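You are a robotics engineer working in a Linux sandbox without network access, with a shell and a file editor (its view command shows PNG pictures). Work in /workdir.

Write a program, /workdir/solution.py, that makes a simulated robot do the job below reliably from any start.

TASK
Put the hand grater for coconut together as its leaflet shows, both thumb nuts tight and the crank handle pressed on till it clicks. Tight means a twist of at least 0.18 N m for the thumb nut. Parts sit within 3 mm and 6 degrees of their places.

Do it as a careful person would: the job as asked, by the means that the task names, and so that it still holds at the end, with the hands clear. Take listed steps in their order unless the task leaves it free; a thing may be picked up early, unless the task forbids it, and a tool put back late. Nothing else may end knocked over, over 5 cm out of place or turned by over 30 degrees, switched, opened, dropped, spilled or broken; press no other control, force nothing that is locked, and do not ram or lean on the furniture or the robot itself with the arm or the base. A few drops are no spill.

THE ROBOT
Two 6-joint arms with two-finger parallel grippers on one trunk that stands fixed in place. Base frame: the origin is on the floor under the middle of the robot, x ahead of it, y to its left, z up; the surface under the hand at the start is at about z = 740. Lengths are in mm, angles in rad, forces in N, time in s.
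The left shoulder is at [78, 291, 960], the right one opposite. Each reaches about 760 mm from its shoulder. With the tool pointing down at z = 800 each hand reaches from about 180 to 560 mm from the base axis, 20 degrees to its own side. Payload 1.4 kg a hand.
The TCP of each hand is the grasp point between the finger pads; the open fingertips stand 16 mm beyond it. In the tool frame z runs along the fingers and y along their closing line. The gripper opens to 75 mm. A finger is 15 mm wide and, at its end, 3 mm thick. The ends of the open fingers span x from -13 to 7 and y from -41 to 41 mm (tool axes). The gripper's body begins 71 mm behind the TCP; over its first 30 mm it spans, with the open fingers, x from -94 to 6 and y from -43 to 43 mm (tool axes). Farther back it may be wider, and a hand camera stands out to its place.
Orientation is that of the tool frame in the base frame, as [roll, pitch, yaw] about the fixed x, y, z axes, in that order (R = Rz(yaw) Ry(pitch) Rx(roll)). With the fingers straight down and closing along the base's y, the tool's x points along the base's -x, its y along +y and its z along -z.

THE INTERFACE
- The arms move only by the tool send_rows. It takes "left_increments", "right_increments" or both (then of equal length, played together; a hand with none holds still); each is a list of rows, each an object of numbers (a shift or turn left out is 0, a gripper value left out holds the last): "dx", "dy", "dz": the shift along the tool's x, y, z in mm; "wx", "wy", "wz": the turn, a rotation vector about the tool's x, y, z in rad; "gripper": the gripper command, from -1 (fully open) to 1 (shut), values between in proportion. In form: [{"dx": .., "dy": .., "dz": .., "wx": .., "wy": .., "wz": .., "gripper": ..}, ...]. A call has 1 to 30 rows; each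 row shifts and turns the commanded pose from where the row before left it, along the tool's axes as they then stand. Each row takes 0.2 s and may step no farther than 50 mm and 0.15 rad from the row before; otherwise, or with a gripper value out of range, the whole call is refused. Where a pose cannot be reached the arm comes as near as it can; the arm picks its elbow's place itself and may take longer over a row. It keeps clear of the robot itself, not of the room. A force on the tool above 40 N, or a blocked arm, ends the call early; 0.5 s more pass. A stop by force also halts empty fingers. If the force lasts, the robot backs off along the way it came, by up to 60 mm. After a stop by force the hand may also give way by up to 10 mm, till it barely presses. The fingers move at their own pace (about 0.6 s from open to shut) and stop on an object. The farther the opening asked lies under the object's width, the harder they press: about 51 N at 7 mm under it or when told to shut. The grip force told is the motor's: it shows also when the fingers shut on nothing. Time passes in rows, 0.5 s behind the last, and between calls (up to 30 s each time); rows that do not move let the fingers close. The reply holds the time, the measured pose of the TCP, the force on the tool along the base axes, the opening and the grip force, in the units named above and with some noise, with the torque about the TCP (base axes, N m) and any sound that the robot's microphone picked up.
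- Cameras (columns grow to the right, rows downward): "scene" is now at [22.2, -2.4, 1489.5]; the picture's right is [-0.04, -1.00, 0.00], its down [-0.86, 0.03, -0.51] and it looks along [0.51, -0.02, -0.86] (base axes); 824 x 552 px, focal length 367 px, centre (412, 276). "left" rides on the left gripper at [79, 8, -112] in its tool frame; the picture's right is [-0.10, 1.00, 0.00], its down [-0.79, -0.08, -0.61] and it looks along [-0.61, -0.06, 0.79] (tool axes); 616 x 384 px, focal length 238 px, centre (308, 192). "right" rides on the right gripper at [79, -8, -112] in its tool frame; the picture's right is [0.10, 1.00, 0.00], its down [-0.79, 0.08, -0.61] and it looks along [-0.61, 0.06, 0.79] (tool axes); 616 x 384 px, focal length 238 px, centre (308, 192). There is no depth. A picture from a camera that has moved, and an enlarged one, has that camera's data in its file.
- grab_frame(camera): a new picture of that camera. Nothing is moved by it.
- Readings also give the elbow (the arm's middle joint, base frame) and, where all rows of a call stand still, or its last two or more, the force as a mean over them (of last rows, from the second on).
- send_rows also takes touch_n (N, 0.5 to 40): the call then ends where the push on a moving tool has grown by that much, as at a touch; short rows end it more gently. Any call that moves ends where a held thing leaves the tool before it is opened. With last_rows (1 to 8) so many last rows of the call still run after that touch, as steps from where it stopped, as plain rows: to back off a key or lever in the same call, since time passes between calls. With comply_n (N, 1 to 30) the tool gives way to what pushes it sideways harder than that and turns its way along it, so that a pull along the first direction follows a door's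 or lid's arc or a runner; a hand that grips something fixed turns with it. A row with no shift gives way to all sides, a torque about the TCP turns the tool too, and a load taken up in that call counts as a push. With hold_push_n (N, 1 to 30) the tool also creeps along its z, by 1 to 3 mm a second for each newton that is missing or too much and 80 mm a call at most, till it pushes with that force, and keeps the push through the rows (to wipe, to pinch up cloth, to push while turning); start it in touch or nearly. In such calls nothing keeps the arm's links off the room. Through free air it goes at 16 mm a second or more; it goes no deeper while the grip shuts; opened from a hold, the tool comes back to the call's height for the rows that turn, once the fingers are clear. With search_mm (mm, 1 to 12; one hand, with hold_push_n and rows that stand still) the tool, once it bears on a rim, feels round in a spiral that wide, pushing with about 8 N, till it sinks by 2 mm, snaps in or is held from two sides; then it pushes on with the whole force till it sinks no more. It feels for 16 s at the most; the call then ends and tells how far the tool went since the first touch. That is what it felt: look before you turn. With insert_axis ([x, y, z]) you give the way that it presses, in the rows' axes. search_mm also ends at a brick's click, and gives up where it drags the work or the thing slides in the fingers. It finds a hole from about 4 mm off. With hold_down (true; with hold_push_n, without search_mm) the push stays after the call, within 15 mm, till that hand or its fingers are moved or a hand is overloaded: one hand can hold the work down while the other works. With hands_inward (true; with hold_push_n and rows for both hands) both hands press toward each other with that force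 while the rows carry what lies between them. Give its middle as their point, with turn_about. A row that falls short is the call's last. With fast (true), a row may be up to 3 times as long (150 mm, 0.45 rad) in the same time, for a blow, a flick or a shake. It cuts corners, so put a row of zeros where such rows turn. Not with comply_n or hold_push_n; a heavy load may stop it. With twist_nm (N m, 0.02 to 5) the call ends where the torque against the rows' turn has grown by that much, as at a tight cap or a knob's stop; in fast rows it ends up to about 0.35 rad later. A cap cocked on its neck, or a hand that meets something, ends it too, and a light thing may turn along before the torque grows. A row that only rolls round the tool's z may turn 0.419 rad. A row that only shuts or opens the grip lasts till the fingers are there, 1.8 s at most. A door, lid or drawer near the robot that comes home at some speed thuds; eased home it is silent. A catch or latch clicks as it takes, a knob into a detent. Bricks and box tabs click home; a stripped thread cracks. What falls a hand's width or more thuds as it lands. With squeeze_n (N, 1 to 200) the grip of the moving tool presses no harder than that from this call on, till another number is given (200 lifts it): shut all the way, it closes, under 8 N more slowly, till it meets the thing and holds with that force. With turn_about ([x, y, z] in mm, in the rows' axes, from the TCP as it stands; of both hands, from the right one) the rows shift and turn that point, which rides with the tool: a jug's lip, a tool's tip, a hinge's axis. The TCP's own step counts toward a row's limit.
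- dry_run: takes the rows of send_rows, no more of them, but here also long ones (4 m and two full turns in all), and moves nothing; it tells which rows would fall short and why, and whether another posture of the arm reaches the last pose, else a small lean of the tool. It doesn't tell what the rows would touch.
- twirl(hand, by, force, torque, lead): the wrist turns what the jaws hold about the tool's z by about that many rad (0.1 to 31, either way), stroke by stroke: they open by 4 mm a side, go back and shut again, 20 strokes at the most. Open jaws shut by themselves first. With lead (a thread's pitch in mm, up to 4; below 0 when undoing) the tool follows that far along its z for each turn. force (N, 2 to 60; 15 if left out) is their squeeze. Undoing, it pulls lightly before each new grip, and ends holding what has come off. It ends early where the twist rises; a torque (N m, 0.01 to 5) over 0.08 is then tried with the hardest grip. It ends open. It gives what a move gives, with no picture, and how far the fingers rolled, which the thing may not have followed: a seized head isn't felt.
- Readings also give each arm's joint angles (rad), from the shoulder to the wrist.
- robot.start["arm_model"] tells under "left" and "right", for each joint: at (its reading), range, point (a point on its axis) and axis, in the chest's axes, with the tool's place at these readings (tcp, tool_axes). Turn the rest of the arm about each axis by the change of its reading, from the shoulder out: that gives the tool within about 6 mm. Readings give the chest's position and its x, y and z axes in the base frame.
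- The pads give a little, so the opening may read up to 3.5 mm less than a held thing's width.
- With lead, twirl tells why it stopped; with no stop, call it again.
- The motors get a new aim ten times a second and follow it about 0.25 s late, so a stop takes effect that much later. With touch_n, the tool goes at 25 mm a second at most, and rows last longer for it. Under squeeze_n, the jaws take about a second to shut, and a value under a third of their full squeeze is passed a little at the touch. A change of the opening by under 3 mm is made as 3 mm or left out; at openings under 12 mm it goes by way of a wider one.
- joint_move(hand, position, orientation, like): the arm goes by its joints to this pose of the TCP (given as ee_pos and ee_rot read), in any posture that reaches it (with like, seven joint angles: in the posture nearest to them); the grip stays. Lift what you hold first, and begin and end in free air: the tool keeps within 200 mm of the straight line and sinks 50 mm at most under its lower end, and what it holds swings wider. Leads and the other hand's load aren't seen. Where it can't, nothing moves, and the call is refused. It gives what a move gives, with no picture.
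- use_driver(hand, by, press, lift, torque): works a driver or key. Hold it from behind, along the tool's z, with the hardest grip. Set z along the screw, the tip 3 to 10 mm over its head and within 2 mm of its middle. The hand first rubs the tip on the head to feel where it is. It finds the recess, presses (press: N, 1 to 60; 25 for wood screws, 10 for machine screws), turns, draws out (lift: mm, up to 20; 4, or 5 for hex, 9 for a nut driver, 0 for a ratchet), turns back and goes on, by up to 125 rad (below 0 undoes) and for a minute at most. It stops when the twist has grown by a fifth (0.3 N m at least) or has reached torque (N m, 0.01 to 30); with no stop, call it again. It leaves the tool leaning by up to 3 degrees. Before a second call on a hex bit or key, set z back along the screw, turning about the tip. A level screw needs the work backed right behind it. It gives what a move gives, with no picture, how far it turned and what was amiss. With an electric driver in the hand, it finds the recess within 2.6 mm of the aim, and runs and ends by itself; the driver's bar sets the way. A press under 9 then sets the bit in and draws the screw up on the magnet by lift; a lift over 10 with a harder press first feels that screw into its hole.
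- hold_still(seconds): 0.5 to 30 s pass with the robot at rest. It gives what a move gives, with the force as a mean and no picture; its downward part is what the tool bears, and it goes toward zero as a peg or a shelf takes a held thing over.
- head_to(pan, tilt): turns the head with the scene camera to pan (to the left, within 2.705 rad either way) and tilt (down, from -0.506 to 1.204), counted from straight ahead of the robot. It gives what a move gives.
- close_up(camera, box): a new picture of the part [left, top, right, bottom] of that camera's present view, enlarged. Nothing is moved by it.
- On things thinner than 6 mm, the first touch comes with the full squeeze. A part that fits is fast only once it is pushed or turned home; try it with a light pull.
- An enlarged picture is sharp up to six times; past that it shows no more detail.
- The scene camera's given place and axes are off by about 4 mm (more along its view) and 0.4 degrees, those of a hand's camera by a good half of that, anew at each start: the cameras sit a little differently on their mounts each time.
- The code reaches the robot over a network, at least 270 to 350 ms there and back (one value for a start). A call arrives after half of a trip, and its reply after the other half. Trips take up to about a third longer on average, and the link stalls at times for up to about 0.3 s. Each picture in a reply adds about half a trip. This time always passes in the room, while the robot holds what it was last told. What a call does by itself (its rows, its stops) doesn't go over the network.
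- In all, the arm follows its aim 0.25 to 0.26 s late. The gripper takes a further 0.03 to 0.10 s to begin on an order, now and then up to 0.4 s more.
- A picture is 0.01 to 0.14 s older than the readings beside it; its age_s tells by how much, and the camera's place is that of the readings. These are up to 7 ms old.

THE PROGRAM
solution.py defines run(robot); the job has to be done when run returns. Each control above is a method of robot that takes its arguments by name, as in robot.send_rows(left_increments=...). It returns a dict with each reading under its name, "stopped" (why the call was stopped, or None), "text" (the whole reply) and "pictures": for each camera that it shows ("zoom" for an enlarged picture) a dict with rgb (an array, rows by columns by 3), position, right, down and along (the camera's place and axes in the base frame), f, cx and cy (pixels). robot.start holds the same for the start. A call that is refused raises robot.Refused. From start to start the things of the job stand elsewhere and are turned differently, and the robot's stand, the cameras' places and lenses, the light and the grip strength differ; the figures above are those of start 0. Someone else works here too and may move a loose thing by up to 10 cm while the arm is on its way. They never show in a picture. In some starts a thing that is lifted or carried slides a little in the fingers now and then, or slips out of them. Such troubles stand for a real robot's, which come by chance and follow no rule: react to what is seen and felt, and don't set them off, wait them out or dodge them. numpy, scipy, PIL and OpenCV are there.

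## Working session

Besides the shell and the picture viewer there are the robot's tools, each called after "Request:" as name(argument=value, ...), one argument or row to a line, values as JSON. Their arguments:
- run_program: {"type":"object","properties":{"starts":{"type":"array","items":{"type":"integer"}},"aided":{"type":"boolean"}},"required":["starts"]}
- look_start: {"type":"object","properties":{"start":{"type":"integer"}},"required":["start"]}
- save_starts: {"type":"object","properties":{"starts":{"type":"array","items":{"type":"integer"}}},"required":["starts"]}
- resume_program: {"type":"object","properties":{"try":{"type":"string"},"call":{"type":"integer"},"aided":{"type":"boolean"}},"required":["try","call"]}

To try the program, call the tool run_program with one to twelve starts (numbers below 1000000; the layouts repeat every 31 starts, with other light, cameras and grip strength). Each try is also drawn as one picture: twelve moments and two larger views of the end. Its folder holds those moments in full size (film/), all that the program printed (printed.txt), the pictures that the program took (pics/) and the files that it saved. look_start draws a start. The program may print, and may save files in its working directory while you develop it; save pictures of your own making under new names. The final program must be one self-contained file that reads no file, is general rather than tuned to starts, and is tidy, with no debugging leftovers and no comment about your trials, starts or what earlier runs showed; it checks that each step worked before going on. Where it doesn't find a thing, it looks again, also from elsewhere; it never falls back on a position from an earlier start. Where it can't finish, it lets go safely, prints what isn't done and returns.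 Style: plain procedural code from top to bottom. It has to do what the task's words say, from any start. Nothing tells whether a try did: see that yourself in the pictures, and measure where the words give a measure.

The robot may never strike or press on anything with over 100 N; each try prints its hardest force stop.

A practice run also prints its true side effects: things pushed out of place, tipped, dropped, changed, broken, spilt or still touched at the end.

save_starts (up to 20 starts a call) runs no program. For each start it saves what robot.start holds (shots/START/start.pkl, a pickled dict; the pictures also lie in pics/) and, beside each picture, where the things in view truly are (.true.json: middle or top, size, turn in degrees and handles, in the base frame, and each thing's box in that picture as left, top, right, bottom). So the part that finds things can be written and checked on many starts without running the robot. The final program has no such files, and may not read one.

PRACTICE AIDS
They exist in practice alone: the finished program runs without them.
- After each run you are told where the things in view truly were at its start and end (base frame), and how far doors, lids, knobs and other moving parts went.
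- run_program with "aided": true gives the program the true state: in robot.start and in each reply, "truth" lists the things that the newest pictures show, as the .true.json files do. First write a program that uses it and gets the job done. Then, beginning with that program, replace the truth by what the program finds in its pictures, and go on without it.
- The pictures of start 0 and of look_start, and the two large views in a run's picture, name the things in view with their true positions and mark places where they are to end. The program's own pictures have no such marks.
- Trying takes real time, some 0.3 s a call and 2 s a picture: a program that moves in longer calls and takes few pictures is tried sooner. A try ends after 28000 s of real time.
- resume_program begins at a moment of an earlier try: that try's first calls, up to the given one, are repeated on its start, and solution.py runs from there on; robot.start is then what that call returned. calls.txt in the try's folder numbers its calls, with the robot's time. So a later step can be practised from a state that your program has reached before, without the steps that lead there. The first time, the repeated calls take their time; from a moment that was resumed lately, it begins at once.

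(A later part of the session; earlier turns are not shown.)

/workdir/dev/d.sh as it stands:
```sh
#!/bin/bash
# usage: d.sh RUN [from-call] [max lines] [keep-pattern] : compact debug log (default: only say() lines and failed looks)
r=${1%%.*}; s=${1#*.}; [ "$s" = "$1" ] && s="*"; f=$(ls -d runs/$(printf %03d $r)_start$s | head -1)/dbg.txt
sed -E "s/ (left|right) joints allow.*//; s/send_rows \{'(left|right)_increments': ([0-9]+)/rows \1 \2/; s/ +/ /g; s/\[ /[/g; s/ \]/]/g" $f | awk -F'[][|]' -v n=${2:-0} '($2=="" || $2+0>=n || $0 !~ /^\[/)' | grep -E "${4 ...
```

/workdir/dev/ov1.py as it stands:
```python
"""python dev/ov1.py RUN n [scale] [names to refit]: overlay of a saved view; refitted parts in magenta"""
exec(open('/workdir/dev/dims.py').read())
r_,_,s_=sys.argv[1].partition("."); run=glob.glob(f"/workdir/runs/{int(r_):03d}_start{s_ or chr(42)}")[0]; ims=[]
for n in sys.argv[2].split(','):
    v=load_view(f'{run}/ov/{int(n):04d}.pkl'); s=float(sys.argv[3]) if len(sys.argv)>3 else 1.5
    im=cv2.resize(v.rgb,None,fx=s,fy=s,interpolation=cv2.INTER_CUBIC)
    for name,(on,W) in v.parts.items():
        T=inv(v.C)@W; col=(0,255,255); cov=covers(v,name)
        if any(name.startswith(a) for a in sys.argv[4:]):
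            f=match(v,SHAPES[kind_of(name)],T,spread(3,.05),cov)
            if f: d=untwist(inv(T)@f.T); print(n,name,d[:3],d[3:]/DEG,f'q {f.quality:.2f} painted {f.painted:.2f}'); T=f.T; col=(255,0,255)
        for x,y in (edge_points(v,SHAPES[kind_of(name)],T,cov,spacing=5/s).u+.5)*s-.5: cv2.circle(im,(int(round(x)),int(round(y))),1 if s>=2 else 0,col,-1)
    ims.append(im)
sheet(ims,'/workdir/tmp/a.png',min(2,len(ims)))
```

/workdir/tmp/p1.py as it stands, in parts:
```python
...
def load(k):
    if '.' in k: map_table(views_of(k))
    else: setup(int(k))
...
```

```bash
cd /workdir; dev/d.sh 49.63 150 70 | cut -c1-230
```

```text
[159|287] PLAN block 2 right 1.01 [-0. -15.73 32. -1.93 1.93 0.52] [-60. 0. 82. 0. 0. 3.14]
[164|301] look right ('block 2',) ok=False f=720 1.5s corr 0.6mm 0.11deg blo2 446/20/0/2.7!
[164|301] TROUBLE block 2 the right camera does not find the block 2 
[170|316] look left ('block 2',) ok=False f=724 1.7s corr 0.8mm 0.22deg hop 34/75/100/0.2 rol 71/75/41/0.8 blo2 193/11/0/0.2!
[172|321] look left ('block 2',) ok=False f=720 1.5s corr 1.0mm 0.10deg blo2 201/12/0/1.0!
[175|329] sighting block 2 0.71 [382.5 190. 0.] [0. 0. 0.]
[176|329] sighting block 2 0.72 [382.5 187.5 2.97] [0. 0. 0.]
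[177|329] sighting block 2 0.51 [382.5 190. 0.] [180. 0. 0.]
[178|329] sighting block 2 0 [382.5 187.5 -1.75] [0. 0. 0.]
[178|329] view left missing [] unsure ['block 2']
[181|338] confirm block 2 0.72
[181|338] view left missing [] unsure []
[181|338] PLAN block 2 right 1.36 [0. 15.73 32. 1.93 1.93 -0.52] [-60. 0. 82. 0. 0. -0.]
[188|355] reach 40 [1.08 0.91 0.13] [-0.11 -0.11 0.09]
[196|372] mouth 52.0
[198|376] line up [0.54 -1.26 51.03] [-0.2 -0.21 -0.]
[200|380] line up [0.14 -0.39 52.83] [-0.04 -0.13 -0.03]
[202|383] advance 41.0 0 [-0.21 -0.18 43.67] [-0.05 0.13 -0.02]
[204|387] advance 16.0 0 [-0.35 -0.08 17.18] [0.27 0.15 0.17]
[206|391] advance 0 1.5 [-0.72 0.27 0.19] [0.32 0.1 -0.1]
[210|396] seated block 2 [-0.06 -0.11 -0.25] [0.79 0.42 0.2]
[210|396] CHECKPOINT 210 block 2
[210|396] TRUTH frame [503.0, 27.0, 812.0] -85.0 | pan [0. 0. 36.] y180 t0 | block [60.21 -0.25 104.] y181 t0 | block [-60.21 0.25 104.] y0 t0
[210|396] DONE block 2
[210|396] TOW left [-120. -15. 0.] ['roller'] [-60. 51.53 110.71 1.82 1.82 -0.66] 2.1 579.6258431286413 469.24160199431753
[210|396] MOVE roller left 1.62 [0. 0. 0. 0. 3.14 0.] [340. 220. 0.7]
[217|415] reach 44 [0.54 0.57 1.13] [-0.29 0.09 -0.04]
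[232|443] TOW left [-105. -30. 0.] [] [-60. 51. 110.27 1.58 1.58 -0.91] 1.6 579.2933867489428 473.3323782947367
[238|455] reach 52 [-1.27 0.27 0.39] [-0.1 -0.06 -0.06]
[242|464] tow [-8.89 -4.78 0.] 10.0 [0. 0. 1.22 -0.39 -0.44 -0.56] ([498.0, 25.0, 812.0], -86.0, 0)
[243|465] tow [-18.29 -7.68 0.] 11.216244242979872 [0. 0. 0.81 -0.21 -0.47 -0.22] ([490.0, 22.0, 812.0], -86.0, 0)
[244|467] tow [-31.58 -13.26 0.] 12.437614676325543 [0. 0. 0.18 -0.17 -0.3 -0.08] ([476.0, 17.0, 812.0], -86.0, 0)
[245|468] tow [-47.52 -18.69 0.] 13.126521666186916 [0. 0. 0.69 -0.21 0.15 -0.85] ([462.0, 11.0, 812.0], -87.0, 0)
[246|470] tow [-65.24 -24.51 0.] 13.51564019400494 [0. 0. 0.73 0.03 0.26 -1.38] ([445.0, 4.0, 812.0], -88.0, 0)
[247|471] tow [-85.78 -30.71 0.] 13.694699514657373 [0. 0. 0.47 0.46 0.35 -1.33] ([425.0, -3.0, 812.0], -88.0, 0)
[248|472] tow [-106.36 -32.86 0.] 13.551713316089383 [0. 0. 0.97 0.76 0.36 -1.29] ([405.0, -7.0, 812.0], -89.0, 0)
[252|477] nudge left 1.2716769239159476 [0. -40.82 19.55 -1.87 1.87 0.59]
[256|485] pan before [0.4 -1.33 18.34 0.5 1.17 178.85]
[257|488] rows left 30} pos [335.2 -57.7 846.8] F [0.7 -4.7 2.5] M [1.39 0.42 0.33] w 18.2 g 55.2 STOP stopped in row 3 (left hand): the force on the tool passed its limit at 42 N (the readings are from after the stop); 
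[257|488] TROUBLE frame the left arm stopped: stopped in row 3 (left hand): the force on the tool passed its limit at 42 N (the readings are from after the stop); the commanded pose is now the measured one 
[259|491] rows left 1} pos [356.2 -58.7 822.7] F [1.2 -1.1 -0.4] M [0.08 0.06 0.05] w 32.7 g 0.9 STOP stopped in row 1 (left hand): the force on the tool passed its limit at 40 N (the readings are from after the stop); t
[260|493] nudge left 1.419489587314882 [0. -6.07 20.01 -2.08 2.08 0.27]
[264|503] pan before [-1.36 -2.82 17.31 0.08 0.07 179.93]
[266|508] pan [-1.58 -2.94 17.26 0.16 0.14 179.88] friction 2.0 tip [-3.52 3.25 20.34]
[268|512] pan [-1.99 -2.92 17.37 0.14 0.21 179.79] friction 2.6 tip [-3.72 3. 20.34]
[270|516] pan [-2.01 -2.87 17.44 0.13 0.23 179.81] friction 3.2 tip [-3.68 3.01 20.29]
[272|520] pan [-2.06 -2.69 17.45 0.15 0.31 179.81] friction 3.8 tip [-3.61 2.99 20.28]
[274|524] pan [-1.98 -2.36 17.41 0.13 0.2 179.75] friction 4.0 tip [-3.67 2.94 20.32]
[276|528] pan [-1.8 -2.26 17.46 0.14 0.32 179.74] friction 4.0 tip [-3.64 2.95 20.29]
[278|532] pan [-1.66 -2.58 17.89 0.01 0.44 179.85] friction 4.0 tip [-3.69 2.29 19.8]
[280|536] pan [-1.73 -2.24 17.9 0.02 0.43 179.83] friction 4.0 tip [-3.83 2.23 19.83]
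[282|539] pan [-1.53 -1.59 17.36 0.15 0.17 179.8] friction 4.0 tip [-3.71 2.76 20.24]
[284|543] pan [-1.15 -2.05 17.9 0.02 0.42 179.89] friction 4.0 tip [-3.65 2.24 19.78]
[286|547] pan [-1.32 -1.57 17.92 0.03 0.41 179.89] friction 4.0 tip [-3.74 2.2 19.79]
[288|551] pan [-0.93 -1.51 17.91 0.02 0.41 179.94] friction 4.0 tip [-3.63 2.07 19.79]
[293|560] pan after [-1.19 -1.4 17.91 0.01 0.38 179.99]
[294|562] CHECKPOINT 294 frame
[294|562] TRUTH frame [404.0, -6.0, 812.0] -89.0 | pan [2.02 0.96 36.] y180 t0 | block [60.01 -0.05 104.] y180 t0 | block [-59.99 1.05 104.] y0 t0
[294|562] DONE frame
[294|562] PLAN roller left 1.22 [0.07 0. -0.52 0. 2.88 0.] [0. 0. 100. 0. 0.41 3.11]
[296|566] look left ('roller',) ok=False f=407 1.7s corr 0.3mm 0.10deg hop 112/35/4/2.5! rol 267/24/95/3.2!
[296|566] TROUBLE roller the left camera does not find the roller 
[298|570] look left ('roller',) ok=False f=724 1.5s corr 0.1mm 0.04deg fra 172/16/30/2.9! hop 24/29/17/0.1! rol 279/17/93/0.9!
[300|576] look left ('roller',) ok=False f=500 1.8s corr 0.0mm 0.01deg fra 115/11/0/1.8! hop 283/20/43/1.5! rol 261/23/81/1.5!
[303|578] sighting roller 0 [380. 236. 0.31] [0. 0. 0.]
[304|578] sighting roller 0 [380. 236. -2.72] [0. 0. 0.]
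[304|578] view left missing ['roller'] unsure []
[306|584] view left missing ['roller'] unsure []
[308|589] view left missing ['roller'] unsure []
[310|595] view left missing ['roller'] unsure []
```

```bash
cd /workdir; grep "^\[25[0-9]|\|^\[26[0-3]|" runs/049_start63/dbg.txt | cut -c1-330; cat > tmp/r5.py <<'E'
import sys,re; sys.path.insert(0,'/workdir/dev'); import lib; lib.load(globals())
L=pickle.load(open('runs/049_start63/log.pkl','rb'))
for e in L:
    if e['n'] in (253,255,257,258,259):
        print(e['n'],e['reply'].get('left_joint angles'))
        for r in e['args'].get('left_increments',[])[:30]: print('   ',np.round([r.get(k,0) for k in ('dx','dy','dz','wx','wy','wz','gripper')],3))
E
python tmp/r5.py | head -90
```

```text
[250|475] send_rows {'left_increments': 1} pos [359.4 -64.3 850.5] F [ 0.1  0.5 -0.9] M [-0.02  0.   -0.03] w 35.6 g 0.0  left joints allow a turn about the tool's z of: [3.142, -1.047]
[251|477] send_rows {'left_increments': 4} pos [328.1 -66.5 868.5] F [ 0.9 -0.5 -1.2] M [-0.05 -0.11 -0.11] w 35.6 g 0.0  left joints allow a turn about the tool's z of: [3.316, -0.873]
[252|477] look left ('frame',) ok=True f=346 1.4s corr 1.5mm 0.15deg fra 437/78/93/1.8 hop 221/78/84/0.7 pan 253/65/89/1.8 pus 37/78/100/1.1 blo1 140/77/79/2.5 blo2 21/86/0/1.3! nut2 47/83/94/0.4
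[252|477] nudge left 1.2716769239159476 [  0.   -40.82  19.55  -1.87   1.87   0.59]
[253|481] send_rows {'left_increments': 5} pos [337.6 -56.9 846.1] F [ -6.2 -10.3   7.9] M [ 1.42 -0.64 -0.18] w 18.2 g 54.8  left joints allow a turn about the tool's z of: [2.967, -1.047]
[254|481] look left ('pan', 'frame') ok=True f=335 2.0s corr 6.4mm 1.02deg fra 547/76/86/2.5 hop 185/78/84/0.8 pan 275/71/96/1.3 pus 136/76/98/1.1 blo1 181/80/71/2.1 nut2 34/82/88/0.8
[255|485] send_rows {'left_increments': 12} pos [338.5 -55.3 841.1] F [-23.3  -0.2  27.1] M [ 1.03 -0.92 -0.17] w 18.2 g 54.9  left joints allow a turn about the tool's z of: [2.967, -1.222]
[256|485] look left ('pan', 'frame') ok=True f=326 1.7s corr 5.6mm 0.50deg fra 550/76/88/4.2 hop 136/82/84/0.8 pan 281/71/95/1.3 pus 115/77/99/1.3 cra 19/82/95/1.2 blo1 185/80/65/2.5 nut1 41/82/100/1.0
[256|485] pan before [  0.4   -1.33  18.34   0.5    1.17 178.85]
[257|488] send_rows {'left_increments': 30} pos [335.2 -57.7 846.8] F [ 0.7 -4.7  2.5] M [1.39 0.42 0.33] w 18.2 g 55.2 STOP stopped in row 3 (left hand): the force on the tool passed its limit at 42 N (the readings are from after the stop); the commanded pose is now the measured one left joints allow a turn about the tool's z o
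[257|488] TROUBLE frame the left arm stopped: stopped in row 3 (left hand): the force on the tool passed its limit at 42 N (the readings are from after the stop); the commanded pose is now the measured one 
[258|490] send_rows {'left_increments': 4} pos [338.5 -55.6 840.8] F [-22.2  -0.9  28.2] M [ 1.17 -0.82 -0.19] w 18.5 g 54.9  left joints allow a turn about the tool's z of: [2.967, -1.222] stops so far: 1, the hardest at 42 N
[259|491] send_rows {'left_increments': 1} pos [356.2 -58.7 822.7] F [ 1.2 -1.1 -0.4] M [0.08 0.06 0.05] w 32.7 g 0.9 STOP stopped in row 1 (left hand): the force on the tool passed its limit at 40 N (the readings are from after the stop); the commanded pose is now the measured one left joints allow a turn about the tool's z of:
[260|493] send_rows {'left_increments': 6} pos [361.7 -56.3 818.5] F [-4.9 -8.   2.9] M [ 0.38 -0.22 -0.23] w 33.3 g 4.7  left joints allow a turn about the tool's z of: [3.142, -1.047] stops so far: 2, the hardest at 42 N
[260|493] nudge left 1.419489587314882 [ 0.   -6.07 20.01 -2.08  2.08  0.27]
[261|499] send_rows {'left_increments': 17} pos [412.    4.2 788. ] F [0.1 0.  0.1] M [ 0.02 -0.02  0.01] w 0.0 g 38.5  left joints allow a turn about the tool's z of: [2.967, -1.222] stops so far: 2, the hardest at 42 N
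[262|499] look left ('pan', 'frame') ok=True f=238 1.8s corr 10.1mm 1.30deg fra 370/67/93/2.7 pan 342/68/83/2.6 blo1 41/85/34/0.9 blo2 65/84/46/1.6
[263|503] send_rows {'left_increments': 11} pos [414.5   0.6 777. ] F [-1.5  0.6 10.3] M [ 0.04  0.08 -0.03] w 0.0 g 38.0  left joints allow a turn about the tool's z of: [2.967, -1.222] stops so far: 2, the hardest at 42 N
253 [1.019, 0.494, 0.0, 1.833, 0.325, 2.059, 0.817]
    [10.57 14.3  22.89 -0.01  0.1   0.02  0.  ]
    [ 8.5  15.42 14.06  0.01  0.12  0.02  0.  ]
    [ 7.39 15.43 11.71  0.02  0.12  0.01  1.  ]
    [ 6.49 15.24  9.08  0.03  0.12  0.01  0.  ]
    [-0. -0.  0.  0. -0. -0.  0.]
255 [0.986, 0.524, 0.0, 1.775, 0.393, 1.967, 0.764]
    [-1.71  0.45 11.71 -0.   -0.   -0.    0.  ]
    [-1.71  0.41 11.71 -0.   -0.   -0.    0.  ]
    [-1.71  0.36 11.71 -0.   -0.   -0.    0.  ]
    [-1.71  0.31 11.71 -0.   -0.   -0.    0.  ]
    [ 2.53  2.77  5.9  -0.01  0.03  0.02  0.  ]
    [ -4.4   -4.85 -11.22   0.01  -0.06  -0.04   0.  ]
    [ 4.05  4.34  9.17 -0.01  0.05  0.04  0.  ]
    [-3.04 -3.33 -7.59  0.01 -0.04 -0.03  0.  ]
    [ 2.47  2.66  5.71 -0.01  0.03  0.02  0.  ]
    [-1.64 -1.78 -4.    0.01 -0.02 -0.02  0.  ]
    [ 0.94  1.01  2.21 -0.    0.01  0.01  0.  ]
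    [-0.28 -0.3  -0.66  0.   -0.   -0.    0.  ]
257 [0.991, 0.508, 0.0, 1.777, 0.4, 1.953, 0.745]
    [ 1.57  3.32  3.3  -0.01  0.   -0.    0.  ]
    [ 1.57  3.32  3.29 -0.01  0.   -0.    0.  ]
    [ 1.58  3.31  3.28 -0.01  0.   -0.    0.  ]
    [ 1.59  3.31  3.27 -0.01  0.   -0.    0.  ]
    [ 1.59  3.31  3.26 -0.01  0.   -0.    0.  ]
    [ 1.54  3.23  3.37 -0.01  0.   -0.    0.  ]
    [ 1.49  3.15  3.49 -0.01  0.   -0.    0.  ]
    [ 1.5   3.15  3.48 -0.01  0.   -0.    0.  ]
    [ 1.51  3.15  3.47 -0.01  0.   -0.    0.  ]
    [ 1.51  3.14  3.46 -0.01  0.   -0.    0.  ]
    [ 1.52  3.14  3.45 -0.01  0.   -0.    0.  ]
    [ 1.4   2.97  3.68 -0.01  0.   -0.    0.  ]
    [ 1.41  2.97  3.67 -0.01  0.   -0.    0.  ]
    [ 1.43  2.97  3.66 -0.01  0.   -0.    0.  ]
    [ 1.44  2.97  3.65 -0.01  0.   -0.    0.  ]
    [ 1.45  2.96  3.64 -0.01  0.   -0.    0.  ]
    [ 1.39  2.87  3.74 -0.01  0.   -0.    0.  ]
    [ 1.33  2.78  3.85 -0.01  0.   -0.    0.  ]
    [ 1.34  2.78  3.84 -0.01  0.   -0.    0.  ]
    [ 1.36  2.78  3.83 -0.01  0.   -0.    0.  ]
    [ 1.38  2.78  3.82 -0.01  0.   -0.    0.  ]
    [ 1.39  2.77  3.81 -0.01  0.   -0.    0.  ]
    [ 3.57  2.26  5.88 -0.01  0.03  0.03  0.  ]
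    [ -6.29  -3.82 -11.28   0.02  -0.06  -0.05   0.  ]
    [ 5.68  3.58  9.12 -0.01  0.05  0.04  0.  ]
    [-4.33 -2.65 -7.62  0.01 -0.04 -0.03  0.  ]
    [ 3.48  2.18  5.69 -0.01  0.03  0.03  0.  ]
    [-2.32 -1.43 -4.01  0.01 -0.02 -0.02  0.  ]
    [ 1.32  0.82  2.2  -0.    0.01  0.01  0.  ]
    [-0.39 -0.24 -0.66  0.   -0.   -0.    0.  ]
258 [0.988, 0.52, 0.0, 1.785, 0.38, 1.97, 0.768]
    [ 1.84 15.99 15.4  -0.05 -0.01 -0.03  0.  ]
    [ 1.48 15.24 16.18 -0.05 -0.01 -0.03  0.  ]
    [ 1.15 14.45 16.91 -0.05 -0.01 -0.03  0.  ]
    [ 0.85 13.62 17.61 -0.05 -0.01 -0.03  0.  ]
259 [0.956, 0.576, 0.0, 1.791, 0.286, 1.97, 0.806]
    [0.   0.   0.   0.   0.   0.   0.14]
```

```bash
cd /workdir; grep "^\[26[3-7]|\|^\[28[89]|\|^\[29[0-8]|" runs/049_start63/dbg.txt | cut -c1-200; python dev/ov1.py 49.63 254,262,264,293 1.2
```

```text
[263|503] send_rows {'left_increments': 11} pos [414.5   0.6 777. ] F [-1.5  0.6 10.3] M [ 0.04  0.08 -0.03] w 0.0 g 38.0  left joints allow a turn about the tool's z of: [2.967, -1.222] stops so far:
[264|503] look left ('pan', 'frame') ok=True f=238 1.5s corr 0.8mm 0.10deg fra 308/68/100/0.6 pan 282/72/93/1.4 blo1 25/81/36/0.8 blo2 32/85/34/1.1
[264|503] pan before [ -1.36  -2.82  17.31   0.08   0.07 179.93]
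[265|508] send_rows {'left_increments': 13} pos [412.9  -0.5 776.7] F [-1.9  2.2 10.9] M [ 0.04  0.03 -0.01] w 0.0 g 37.8  left joints allow a turn about the tool's z of: [2.967, -1.222] stops so far:
[266|508] look left ('pan', 'frame') ok=True f=238 1.5s corr 1.5mm 0.23deg fra 327/66/100/1.4 pan 291/71/90/0.8 blo1 25/81/36/0.6 blo2 18/85/39/0.8
[266|508] pan [ -1.58  -2.94  17.26   0.16   0.14 179.88] friction 2.0 tip [-3.52  3.25 20.34]
[267|512] send_rows {'left_increments': 12} pos [412.5   0.1 776.2] F [ 1.4  0.8 12.1] M [ 0.    0.05 -0.01] w 0.0 g 38.0  left joints allow a turn about the tool's z of: [2.967, -1.222] stops so far:
[288|551] look left ('pan', 'frame') ok=True f=238 2.3s corr 0.4mm 0.10deg fra 381/67/99/1.0 pan 336/69/83/2.3 blo1 16/83/12/0.4
[288|551] pan [ -0.93  -1.51  17.91   0.02   0.41 179.94] friction 4.0 tip [-3.63  2.07 19.79]
[289|554] send_rows {'left_increments': 9} pos [408.9   2.3 776.4] F [ 0.6  0.9 12.4] M [-0.06 -0.06  0.  ] w 0.0 g 38.4  left joints allow a turn about the tool's z of: [2.967, -1.222] stops so far: 
[290|554] look left ('pan', 'frame') ok=True f=238 1.7s corr 0.4mm 0.04deg fra 380/67/100/1.1 pan 336/69/86/2.2 blo1 14/85/29/0.5
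[291|558] send_rows {'left_increments': 10} pos [411.2   0.2 776.8] F [-1.7  1.3  9.3] M [0.01 0.   0.  ] w 0.0 g 38.5  left joints allow a turn about the tool's z of: [2.967, -1.222] stops so far: 2,
[292|560] send_rows {'left_increments': 3} pos [412.4   0.4 779.4] F [-2.1  1.9  0.4] M [0.   0.   0.02] w 0.0 g 38.3  left joints allow a turn about the tool's z of: [2.967, -1.222] stops so far: 2, 
[293|560] look left ('pan', 'frame') ok=True f=238 1.5s corr 3.5mm 0.69deg fra 371/68/99/2.6 pan 335/70/83/2.2 blo1 21/86/24/0.5 blo2 16/84/44/1.1
[293|560] pan after [ -1.19  -1.4   17.91   0.01   0.38 179.99]
[294|562] send_rows {'left_increments': 2} pos [399.8   0.  798.1] F [ 0.4 -1.1 -0.5] M [ 0.01 -0.04  0.  ] w 0.0 g 38.6  left joints allow a turn about the tool's z of: [2.967, -1.222] stops so far: 
[294|562] CHECKPOINT 294 frame
[294|562] TRUTH frame [404.0, -6.0, 812.0] -89.0 | pan [ 2.02  0.96 36.  ] y180 t0 | block [ 60.01  -0.05 104.  ] y180 t0 | block [-59.99   1.05 104.  ] y0 t0
[294|562] DONE frame
[294|562] PLAN roller left 1.22 [ 0.07  0.   -0.52  0.    2.88  0.  ] [  0.     0.   100.     0.     0.41   3.11]
[295|566] send_rows {'left_increments': 11} pos [306.2 227.7 815.2] F [  3.   -0.5 -31. ] M [ 0.18  0.47 -0.06] w 48.5 g 0.0  left joints allow a turn about the tool's z of: [3.316, -1.047] heard: thu
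[296|566] look left ('roller',) ok=False f=407 1.7s corr 0.3mm 0.10deg hop 112/35/4/2.5! rol 267/24/95/3.2!
[296|566] TROUBLE roller the left camera does not find the roller 
[297|570] send_rows {'left_increments': 9} pos [413.1 297.6 951.1] F [-1.5 -0.2 -0.1] M [ 0.   -0.02 -0.01] w 0.0 g 42.1  left joints allow a turn about the tool's z of: [2.094, -2.094] stops so far: 
[298|570] look left ('roller',) ok=False f=724 1.5s corr 0.1mm 0.04deg fra 172/16/30/2.9! hop 24/29/17/0.1! rol 279/17/93/0.9!
```

View /workdir/tmp/a.png

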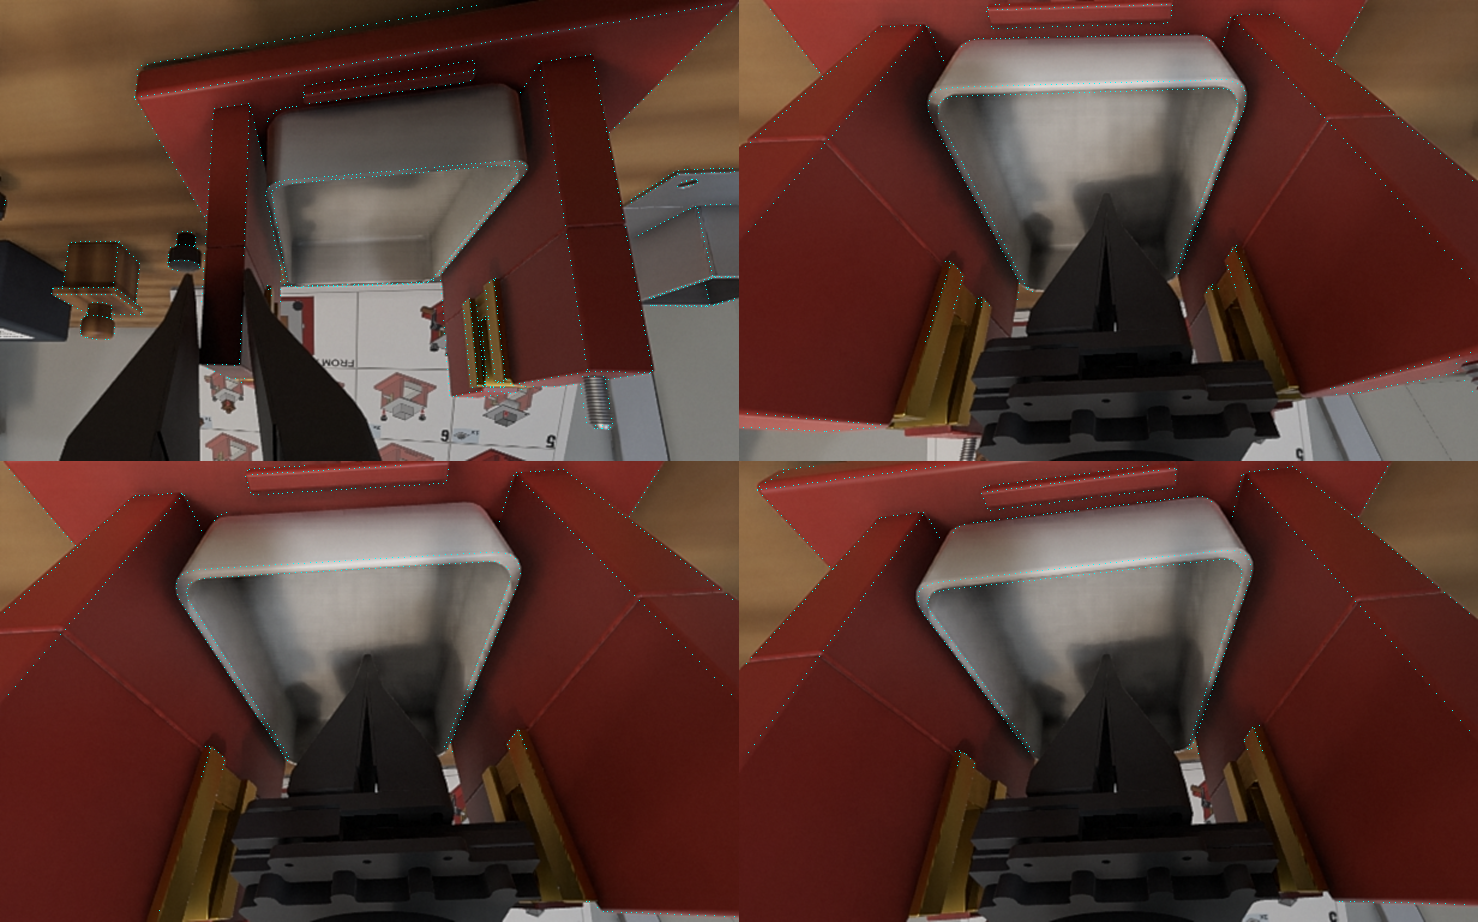

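```bash
cd /workdir; wc -l src/*; cat src/m5_motion.py
```

```text
    28 src/m0_head.py
   133 src/m1_geometry.py
    75 src/m2_parts.py
   213 src/m3_arms.py
   199 src/m4_vision.py
   265 src/m5_motion.py
   232 src/m6_plan.py
   287 src/m6a_find.py
   251 src/m7_handle.py
   317 src/m8_steps.py
   174 src/m8a_tow.py
   138 src/m9_run.py
  2312 total
# ---------------------------------------------------------------- keeping clear

CELL, CORNER, CELLS = 10., np.array([0., -900.]), (100, 180)
CELL_MIDDLES = np.dstack([*(CORNER[:, None, None] + CELL * (np.indices(CELLS) + .5)), np.full(CELLS, TABLE)])
PLATFORM = box(-200, 165, -455, 455, 798, 863)


def cell_of(P):
    index = np.clip((P[..., :2] - CORNER) // CELL, 0, np.array(CELLS) - 1).astype(int)
    return index[..., 0], index[..., 1]


def other(hand):
    return HANDS[1 - HANDS.index(hand)]


def held_by(hand):
    return next((name for name, part in now.parts.items() if part.on == hand), None)


def obstacles(skip=()):
    """The parts that stand about, as shapes with their poses."""
    return [(part.shape, where(name)) for name, part in now.parts.items() if name not in skip and part.on not in HANDS]


def off_platform(P):
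    return (P @ PLATFORM.normals.T - PLATFORM.offsets).max(-1)


def room_over_clutter(P):
    """How far points stay over the table, the other things on it and the robot's own platform."""
    return min((P[:, 2] - now.ground[cell_of(P)]).min(), off_platform(P).min())


def room_for(body, T, things, far=25.):
    """How much room, up to far, a body at T has to the things and to what lies below."""
    P = apply(T, body.dots)
    room, low, high = min(far, room_over_clutter(P)), P.min(0) - far, P.max(0) + far
    for thing, S in things:
        Q = apply(S, thing.dots)
        Q = Q[((Q > low) & (Q < high)).all(1)]
        if len(Q) and room > 0:
            room = min(room, clearance(body.solids, apply(inv(T), Q), room).min(),
                       clearance(thing.solids, apply(inv(S), P), room).min())
    return room


def hand_room(T, opening, things):
    return room_for(gripper_shape(round(opening / 2) * 2), T, things)


# ---------------------------------------------------------------- moving
#
# The program keeps the joint angles that each arm was last ordered to. The joints are springs, so an order
# beyond a touch gives a known push. They also stick, so a fine move ends with a small shake that dies away.

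SHAKE = np.outer([0, 1.35, -1.15, .95, -.75, .55, -.35, .15, 0], [.6, 1, -1, 1, 1, 1]) * DEG


def call(name, **args):
    try:
        reply = getattr(now.robot, name)(**args)
    except now.robot.Refused as why:
        raise Trouble(f'{name} was refused: {why}')
    if 'left_ee_pos' in reply:
        now.reply, now.read = reply, {hand: read_pose(reply, hand) for hand in HANDS}
        now.heard += str(reply.get('heard', ''))
    return reply


def opening_of(hand):
    return now.reply[hand + '_gripper_width']


def grip_value(opening):
    return float(np.clip(1 - opening / 37.6, -1, 1))


def as_row(T):
    return dict(zip(('dx', 'dy', 'dz', 'wx', 'wy', 'wz'), map(float, untwist(T))))


def order_for(hand, T, push=None):
    """The order that brings the tool truly to T, where it pushes with that force."""
    base, errors = arm_errors(hand)
    T = inv(base) @ T
    return joints(T) - errors - now.sag[hand].by + (0 if push is None else wind_up(T, push))


def paced(orders, step=40., turn=.13):
    """Evenly paced orders along a line of them, without its first."""
    poses = [chain(q) for q in orders]
    cost = np.cumsum([0] + [max(d / step, a / turn) + 1e-9 for d, a in map(gap, poses, poses[1:])])
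    marks = np.linspace(0, cost[-1], int(cost[-1]) + 2)[1:]
    return list(np.transpose([np.interp(marks, cost, column) for column in np.transpose(orders)]))


def straight(hand, order, step):
    """Orders that take the tool from the last order to a new one on a straight line."""
    A, B = chain(now.order[hand]), chain(order)
    way = untwist(inv(A) @ B)
    return paced([now.order[hand]] + [joints(A @ twist(way * s)) for s in (.25, .5, .75)] + [order], step)


def play(hand, orders, opening=None, ends_by=None, grip_row=0, **options):
    """Send a row for each order, or more for a long step. Tells whether that was ended by the kind of stop that is expected."""
    orders = [now.order[hand]] + [np.clip(q, JOINT_LOW + .008, JOINT_HIGH - .008) for q in orders]
    orders = [q for pair in zip(orders, orders[1:]) for q in paced(pair, 48., .145)]
    for first in range(0, len(orders), 30):
        line = [now.order[hand]] + orders[first:first + 30]
        rows = [as_row(inv(chain(a)) @ chain(b)) for a, b in zip(line, line[1:])]
        if opening is not None and 0 <= grip_row - first < 30:
            rows[grip_row - first]['gripper'] = grip_value(opening)
        reply = call('send_rows', **{hand + '_increments': rows}, **options)
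        now.order[hand] = line[-1]
        if reply['stopped'] or 'out of reach' in reply['text']:
            now.order[hand] = read_joints(hand)
            if ends_by and ends_by in (reply['stopped'] or ''):
                return True
            raise Trouble(f"the {hand} arm stopped: {reply['stopped'] or 'out of reach'}")
    return False


def slide(hand, T, push=None, step=25.):
    play(hand, straight(hand, order_for(hand, T, push), step))


def ease(hand, T, push=None, step=25., shake=1.):
    """Go straight to a true pose and shake the joints' friction out there."""
    order = order_for(hand, T, push)
    play(hand, straight(hand, order, step)[:-1] + list(order + SHAKE * shake))


def ease_in_air(hand, T, step=25.):
    """As ease, where nothing is touched: what the joints then lack of their order is their sag."""
    ease(hand, T, step=step)
    sag, order = now.sag[hand], now.order[hand]
    sag.by = sag.by + (read_joints(hand) - order - sag.by) * min(1, .5 + 1.5 * norm(order - sag.at))
    sag.at = order


def set_grip(hand, opening, **options):
    call('send_rows', **{hand + '_increments': [{'gripper': grip_value(opening)}]}, **options)
    if opening == 0 or abs(opening_of(hand) - opening) > 3:
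        call('hold_still', seconds=.5)


def within_reach(hand, T):
    """True joint angles that come near a pose and stay off their limits."""
    base, errors = arm_errors(hand)
    true = joints(inv(base) @ T)
    true[2] = max(true[2], least_bend(hand, true[0]))
    return np.clip(true, JOINT_LOW + np.maximum(errors, 0) + .03, JOINT_HIGH + np.minimum(errors, 0) - .03)


def route(hand, goal, opening):
    """Legs of true poses from here to the goal that keep clear of everything: direct, or over the top."""
    base, things, load, start = arm_errors(hand)[0], obstacles(), held_by(hand), tool(hand)

    def room(T):
        free = hand_room(T, opening, things)
        return min(free, room_for(now.parts[load].shape, T @ relative(load), things)) if load else free

    def legs_by(*stops):
        stops = [joints(inv(base) @ start), *stops, joints(inv(base) @ goal)]
        return [[base @ chain(q) for q in np.linspace(a, b, int(np.abs(b - a).max() / .04) + 2)]
                for a, b in zip(stops, stops[1:]) if np.abs(b - a).max() > 1e-3]

    def over(T, height, inward):
        return within_reach(hand, shifted(T, UP * (height - T[2, 3]) + unit((base[:3, 3] - T[:3, 3]) * (1, 1, 0)) * inward))

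    def spare(legs, widening):
        """The room to spare along a way. What is asked for widens with the distance from its ends."""
        return (room(T) - min(20, *[free - 2 + widening * norm(T[:3, 3] - p) for p, free in ends]) for leg in legs for T in leg)

    ends, top = [(T[:3, 3], room(T)) for T in (start, goal)], max(start[2, 3], goal[2, 3])
    ways = [legs_by()] + [legs_by(over(start, top + h, inward), over(goal, top + h, inward))
                          for h in (0, 30, 60, 100, 150, 200) for inward in (0, 35, 70, 150)]
    for widening, legs in product((.15, .04), ways):
        if all(mm >= 0 for mm in spare(legs, widening)):
            return legs
    legs = max(ways, key=lambda legs: min(spare(legs, .04)))
    if min(spare(legs, .04)) < -6:
        raise Trouble(f'no free way for the {hand} hand')
    return legs


def travel(hand, goal, opening=None):
    """Take the hand to a true pose along a free way, and open it meanwhile if told."""
    orders = [now.order[hand]]
    for leg in route(hand, goal, max(opening or 0, opening_of(hand))):
        orders += paced([orders[-1]] + [order_for(hand, T) for T in leg[1:]])
        orders.append(orders[-1])
    now.way_back.pop(hand, None)
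    play(hand, orders[1:] or orders, opening, grip_row=0 if (opening or 0) > opening_of(hand) else max(len(orders) - 5, len(orders) // 2 - 1))


def approach(hand, T, opening=None):
    """Travel to a pose from which the hand goes on in a straight line, and to which it comes back after a trouble."""
    travel(hand, T, opening)
    now.way_back[hand] = T


def hover(hand, T, opening=None):
    """Take the hand to a place well over a pose, if there is one; from there it sees whether anything has moved."""
    high = arm_errors(hand)[0] @ chain(within_reach(hand, shifted(T, UP * 70)))
    if high[2, 3] > T[2, 3] + 25 and hand_room(high, opening or opening_of(hand), obstacles()) > 20:
        travel(hand, high, opening)
        return True
    return False


# ---------------------------------------------------------------- looking

def photo(hand, P=None):
    """A view from a hand camera, enlarged round the points P if they leave room for that."""
    if P is not None:
        wide, size = now.lens[hand], now.lens[hand].size
        u = project(wide, apply(inv(camera(hand)), P))
        low, high = np.clip(u.min(0) - 18, 0, size), np.clip(u.max(0) + 18, 0, size * (1, .78))
        half = size / 2 * max(.33, ((high - low) / size).max())
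        if half[0] < .4 * size[0]:
            middle = np.clip((low + high) / 2, half, size - half)
            box_px = [int(v) for v in np.r_[middle - half, middle + half]]
            return as_view(hand, call('close_up', camera=hand, box=box_px)['pictures']['zoom'])
    return as_view(hand, call('grab_frame', camera=hand)['pictures'][hand])


def leeway(name):
    """How a part may have shifted unnoticed."""
    on = now.parts[name].on
    if on == 'table':
        return [flat_spread(where(name), 4, .06)]
    if on in HANDS:
        return [grip_spread(relative(name), 1.5, .04), grip_spread(relative(name), 5, .15)]
    return [spread((2.5, 2.5, .7), (.025, .01, .03)) if name == 'pan' else spread(2.5, .03)]


def fitted(name):
    return bool(now.fits.get(name) and now.fits[name].good)


def was_seen(name):
    """Whether the last look found a part. The hopper, once it is over the frame, hides it and stands for it."""
    return fitted(name) or name == 'frame' and fitted('hopper') and now.parts['hopper'].on != 'table'


def look(hand, *names, at=None):
    """Measure the named parts, and the others in view with them. Tells whether all named ones were found."""
    if at is None and names:
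        at = np.concatenate([apply(where(n), now.parts[n].shape.corners) for n in names])
    view = photo(hand, at)
    order = sorted(now.parts, key=lambda n: (n != 'frame', -np.ptp(now.parts[n].shape.corners, axis=0).prod()))
    if held_by(hand):
        doubt_more(held_by(hand), grip_spread(relative(held_by(hand)), .15, .004))
    now.fits = {n: measure(view, n, leeway(n) if n in names else ()) for n in order if now.parts[n].on != other(hand)}
    now.view = view
    return all(map(was_seen, names))


def must_see(hand, *names, at=None):
    if not look(hand, *names, at=at):
        now.lost |= {n for n in names if not was_seen(n)}
        now.lenience = min(now.lenience + .02, .1)
        raise Trouble(f"the {hand} camera does not find the {' and '.join(now.lost)}")
```

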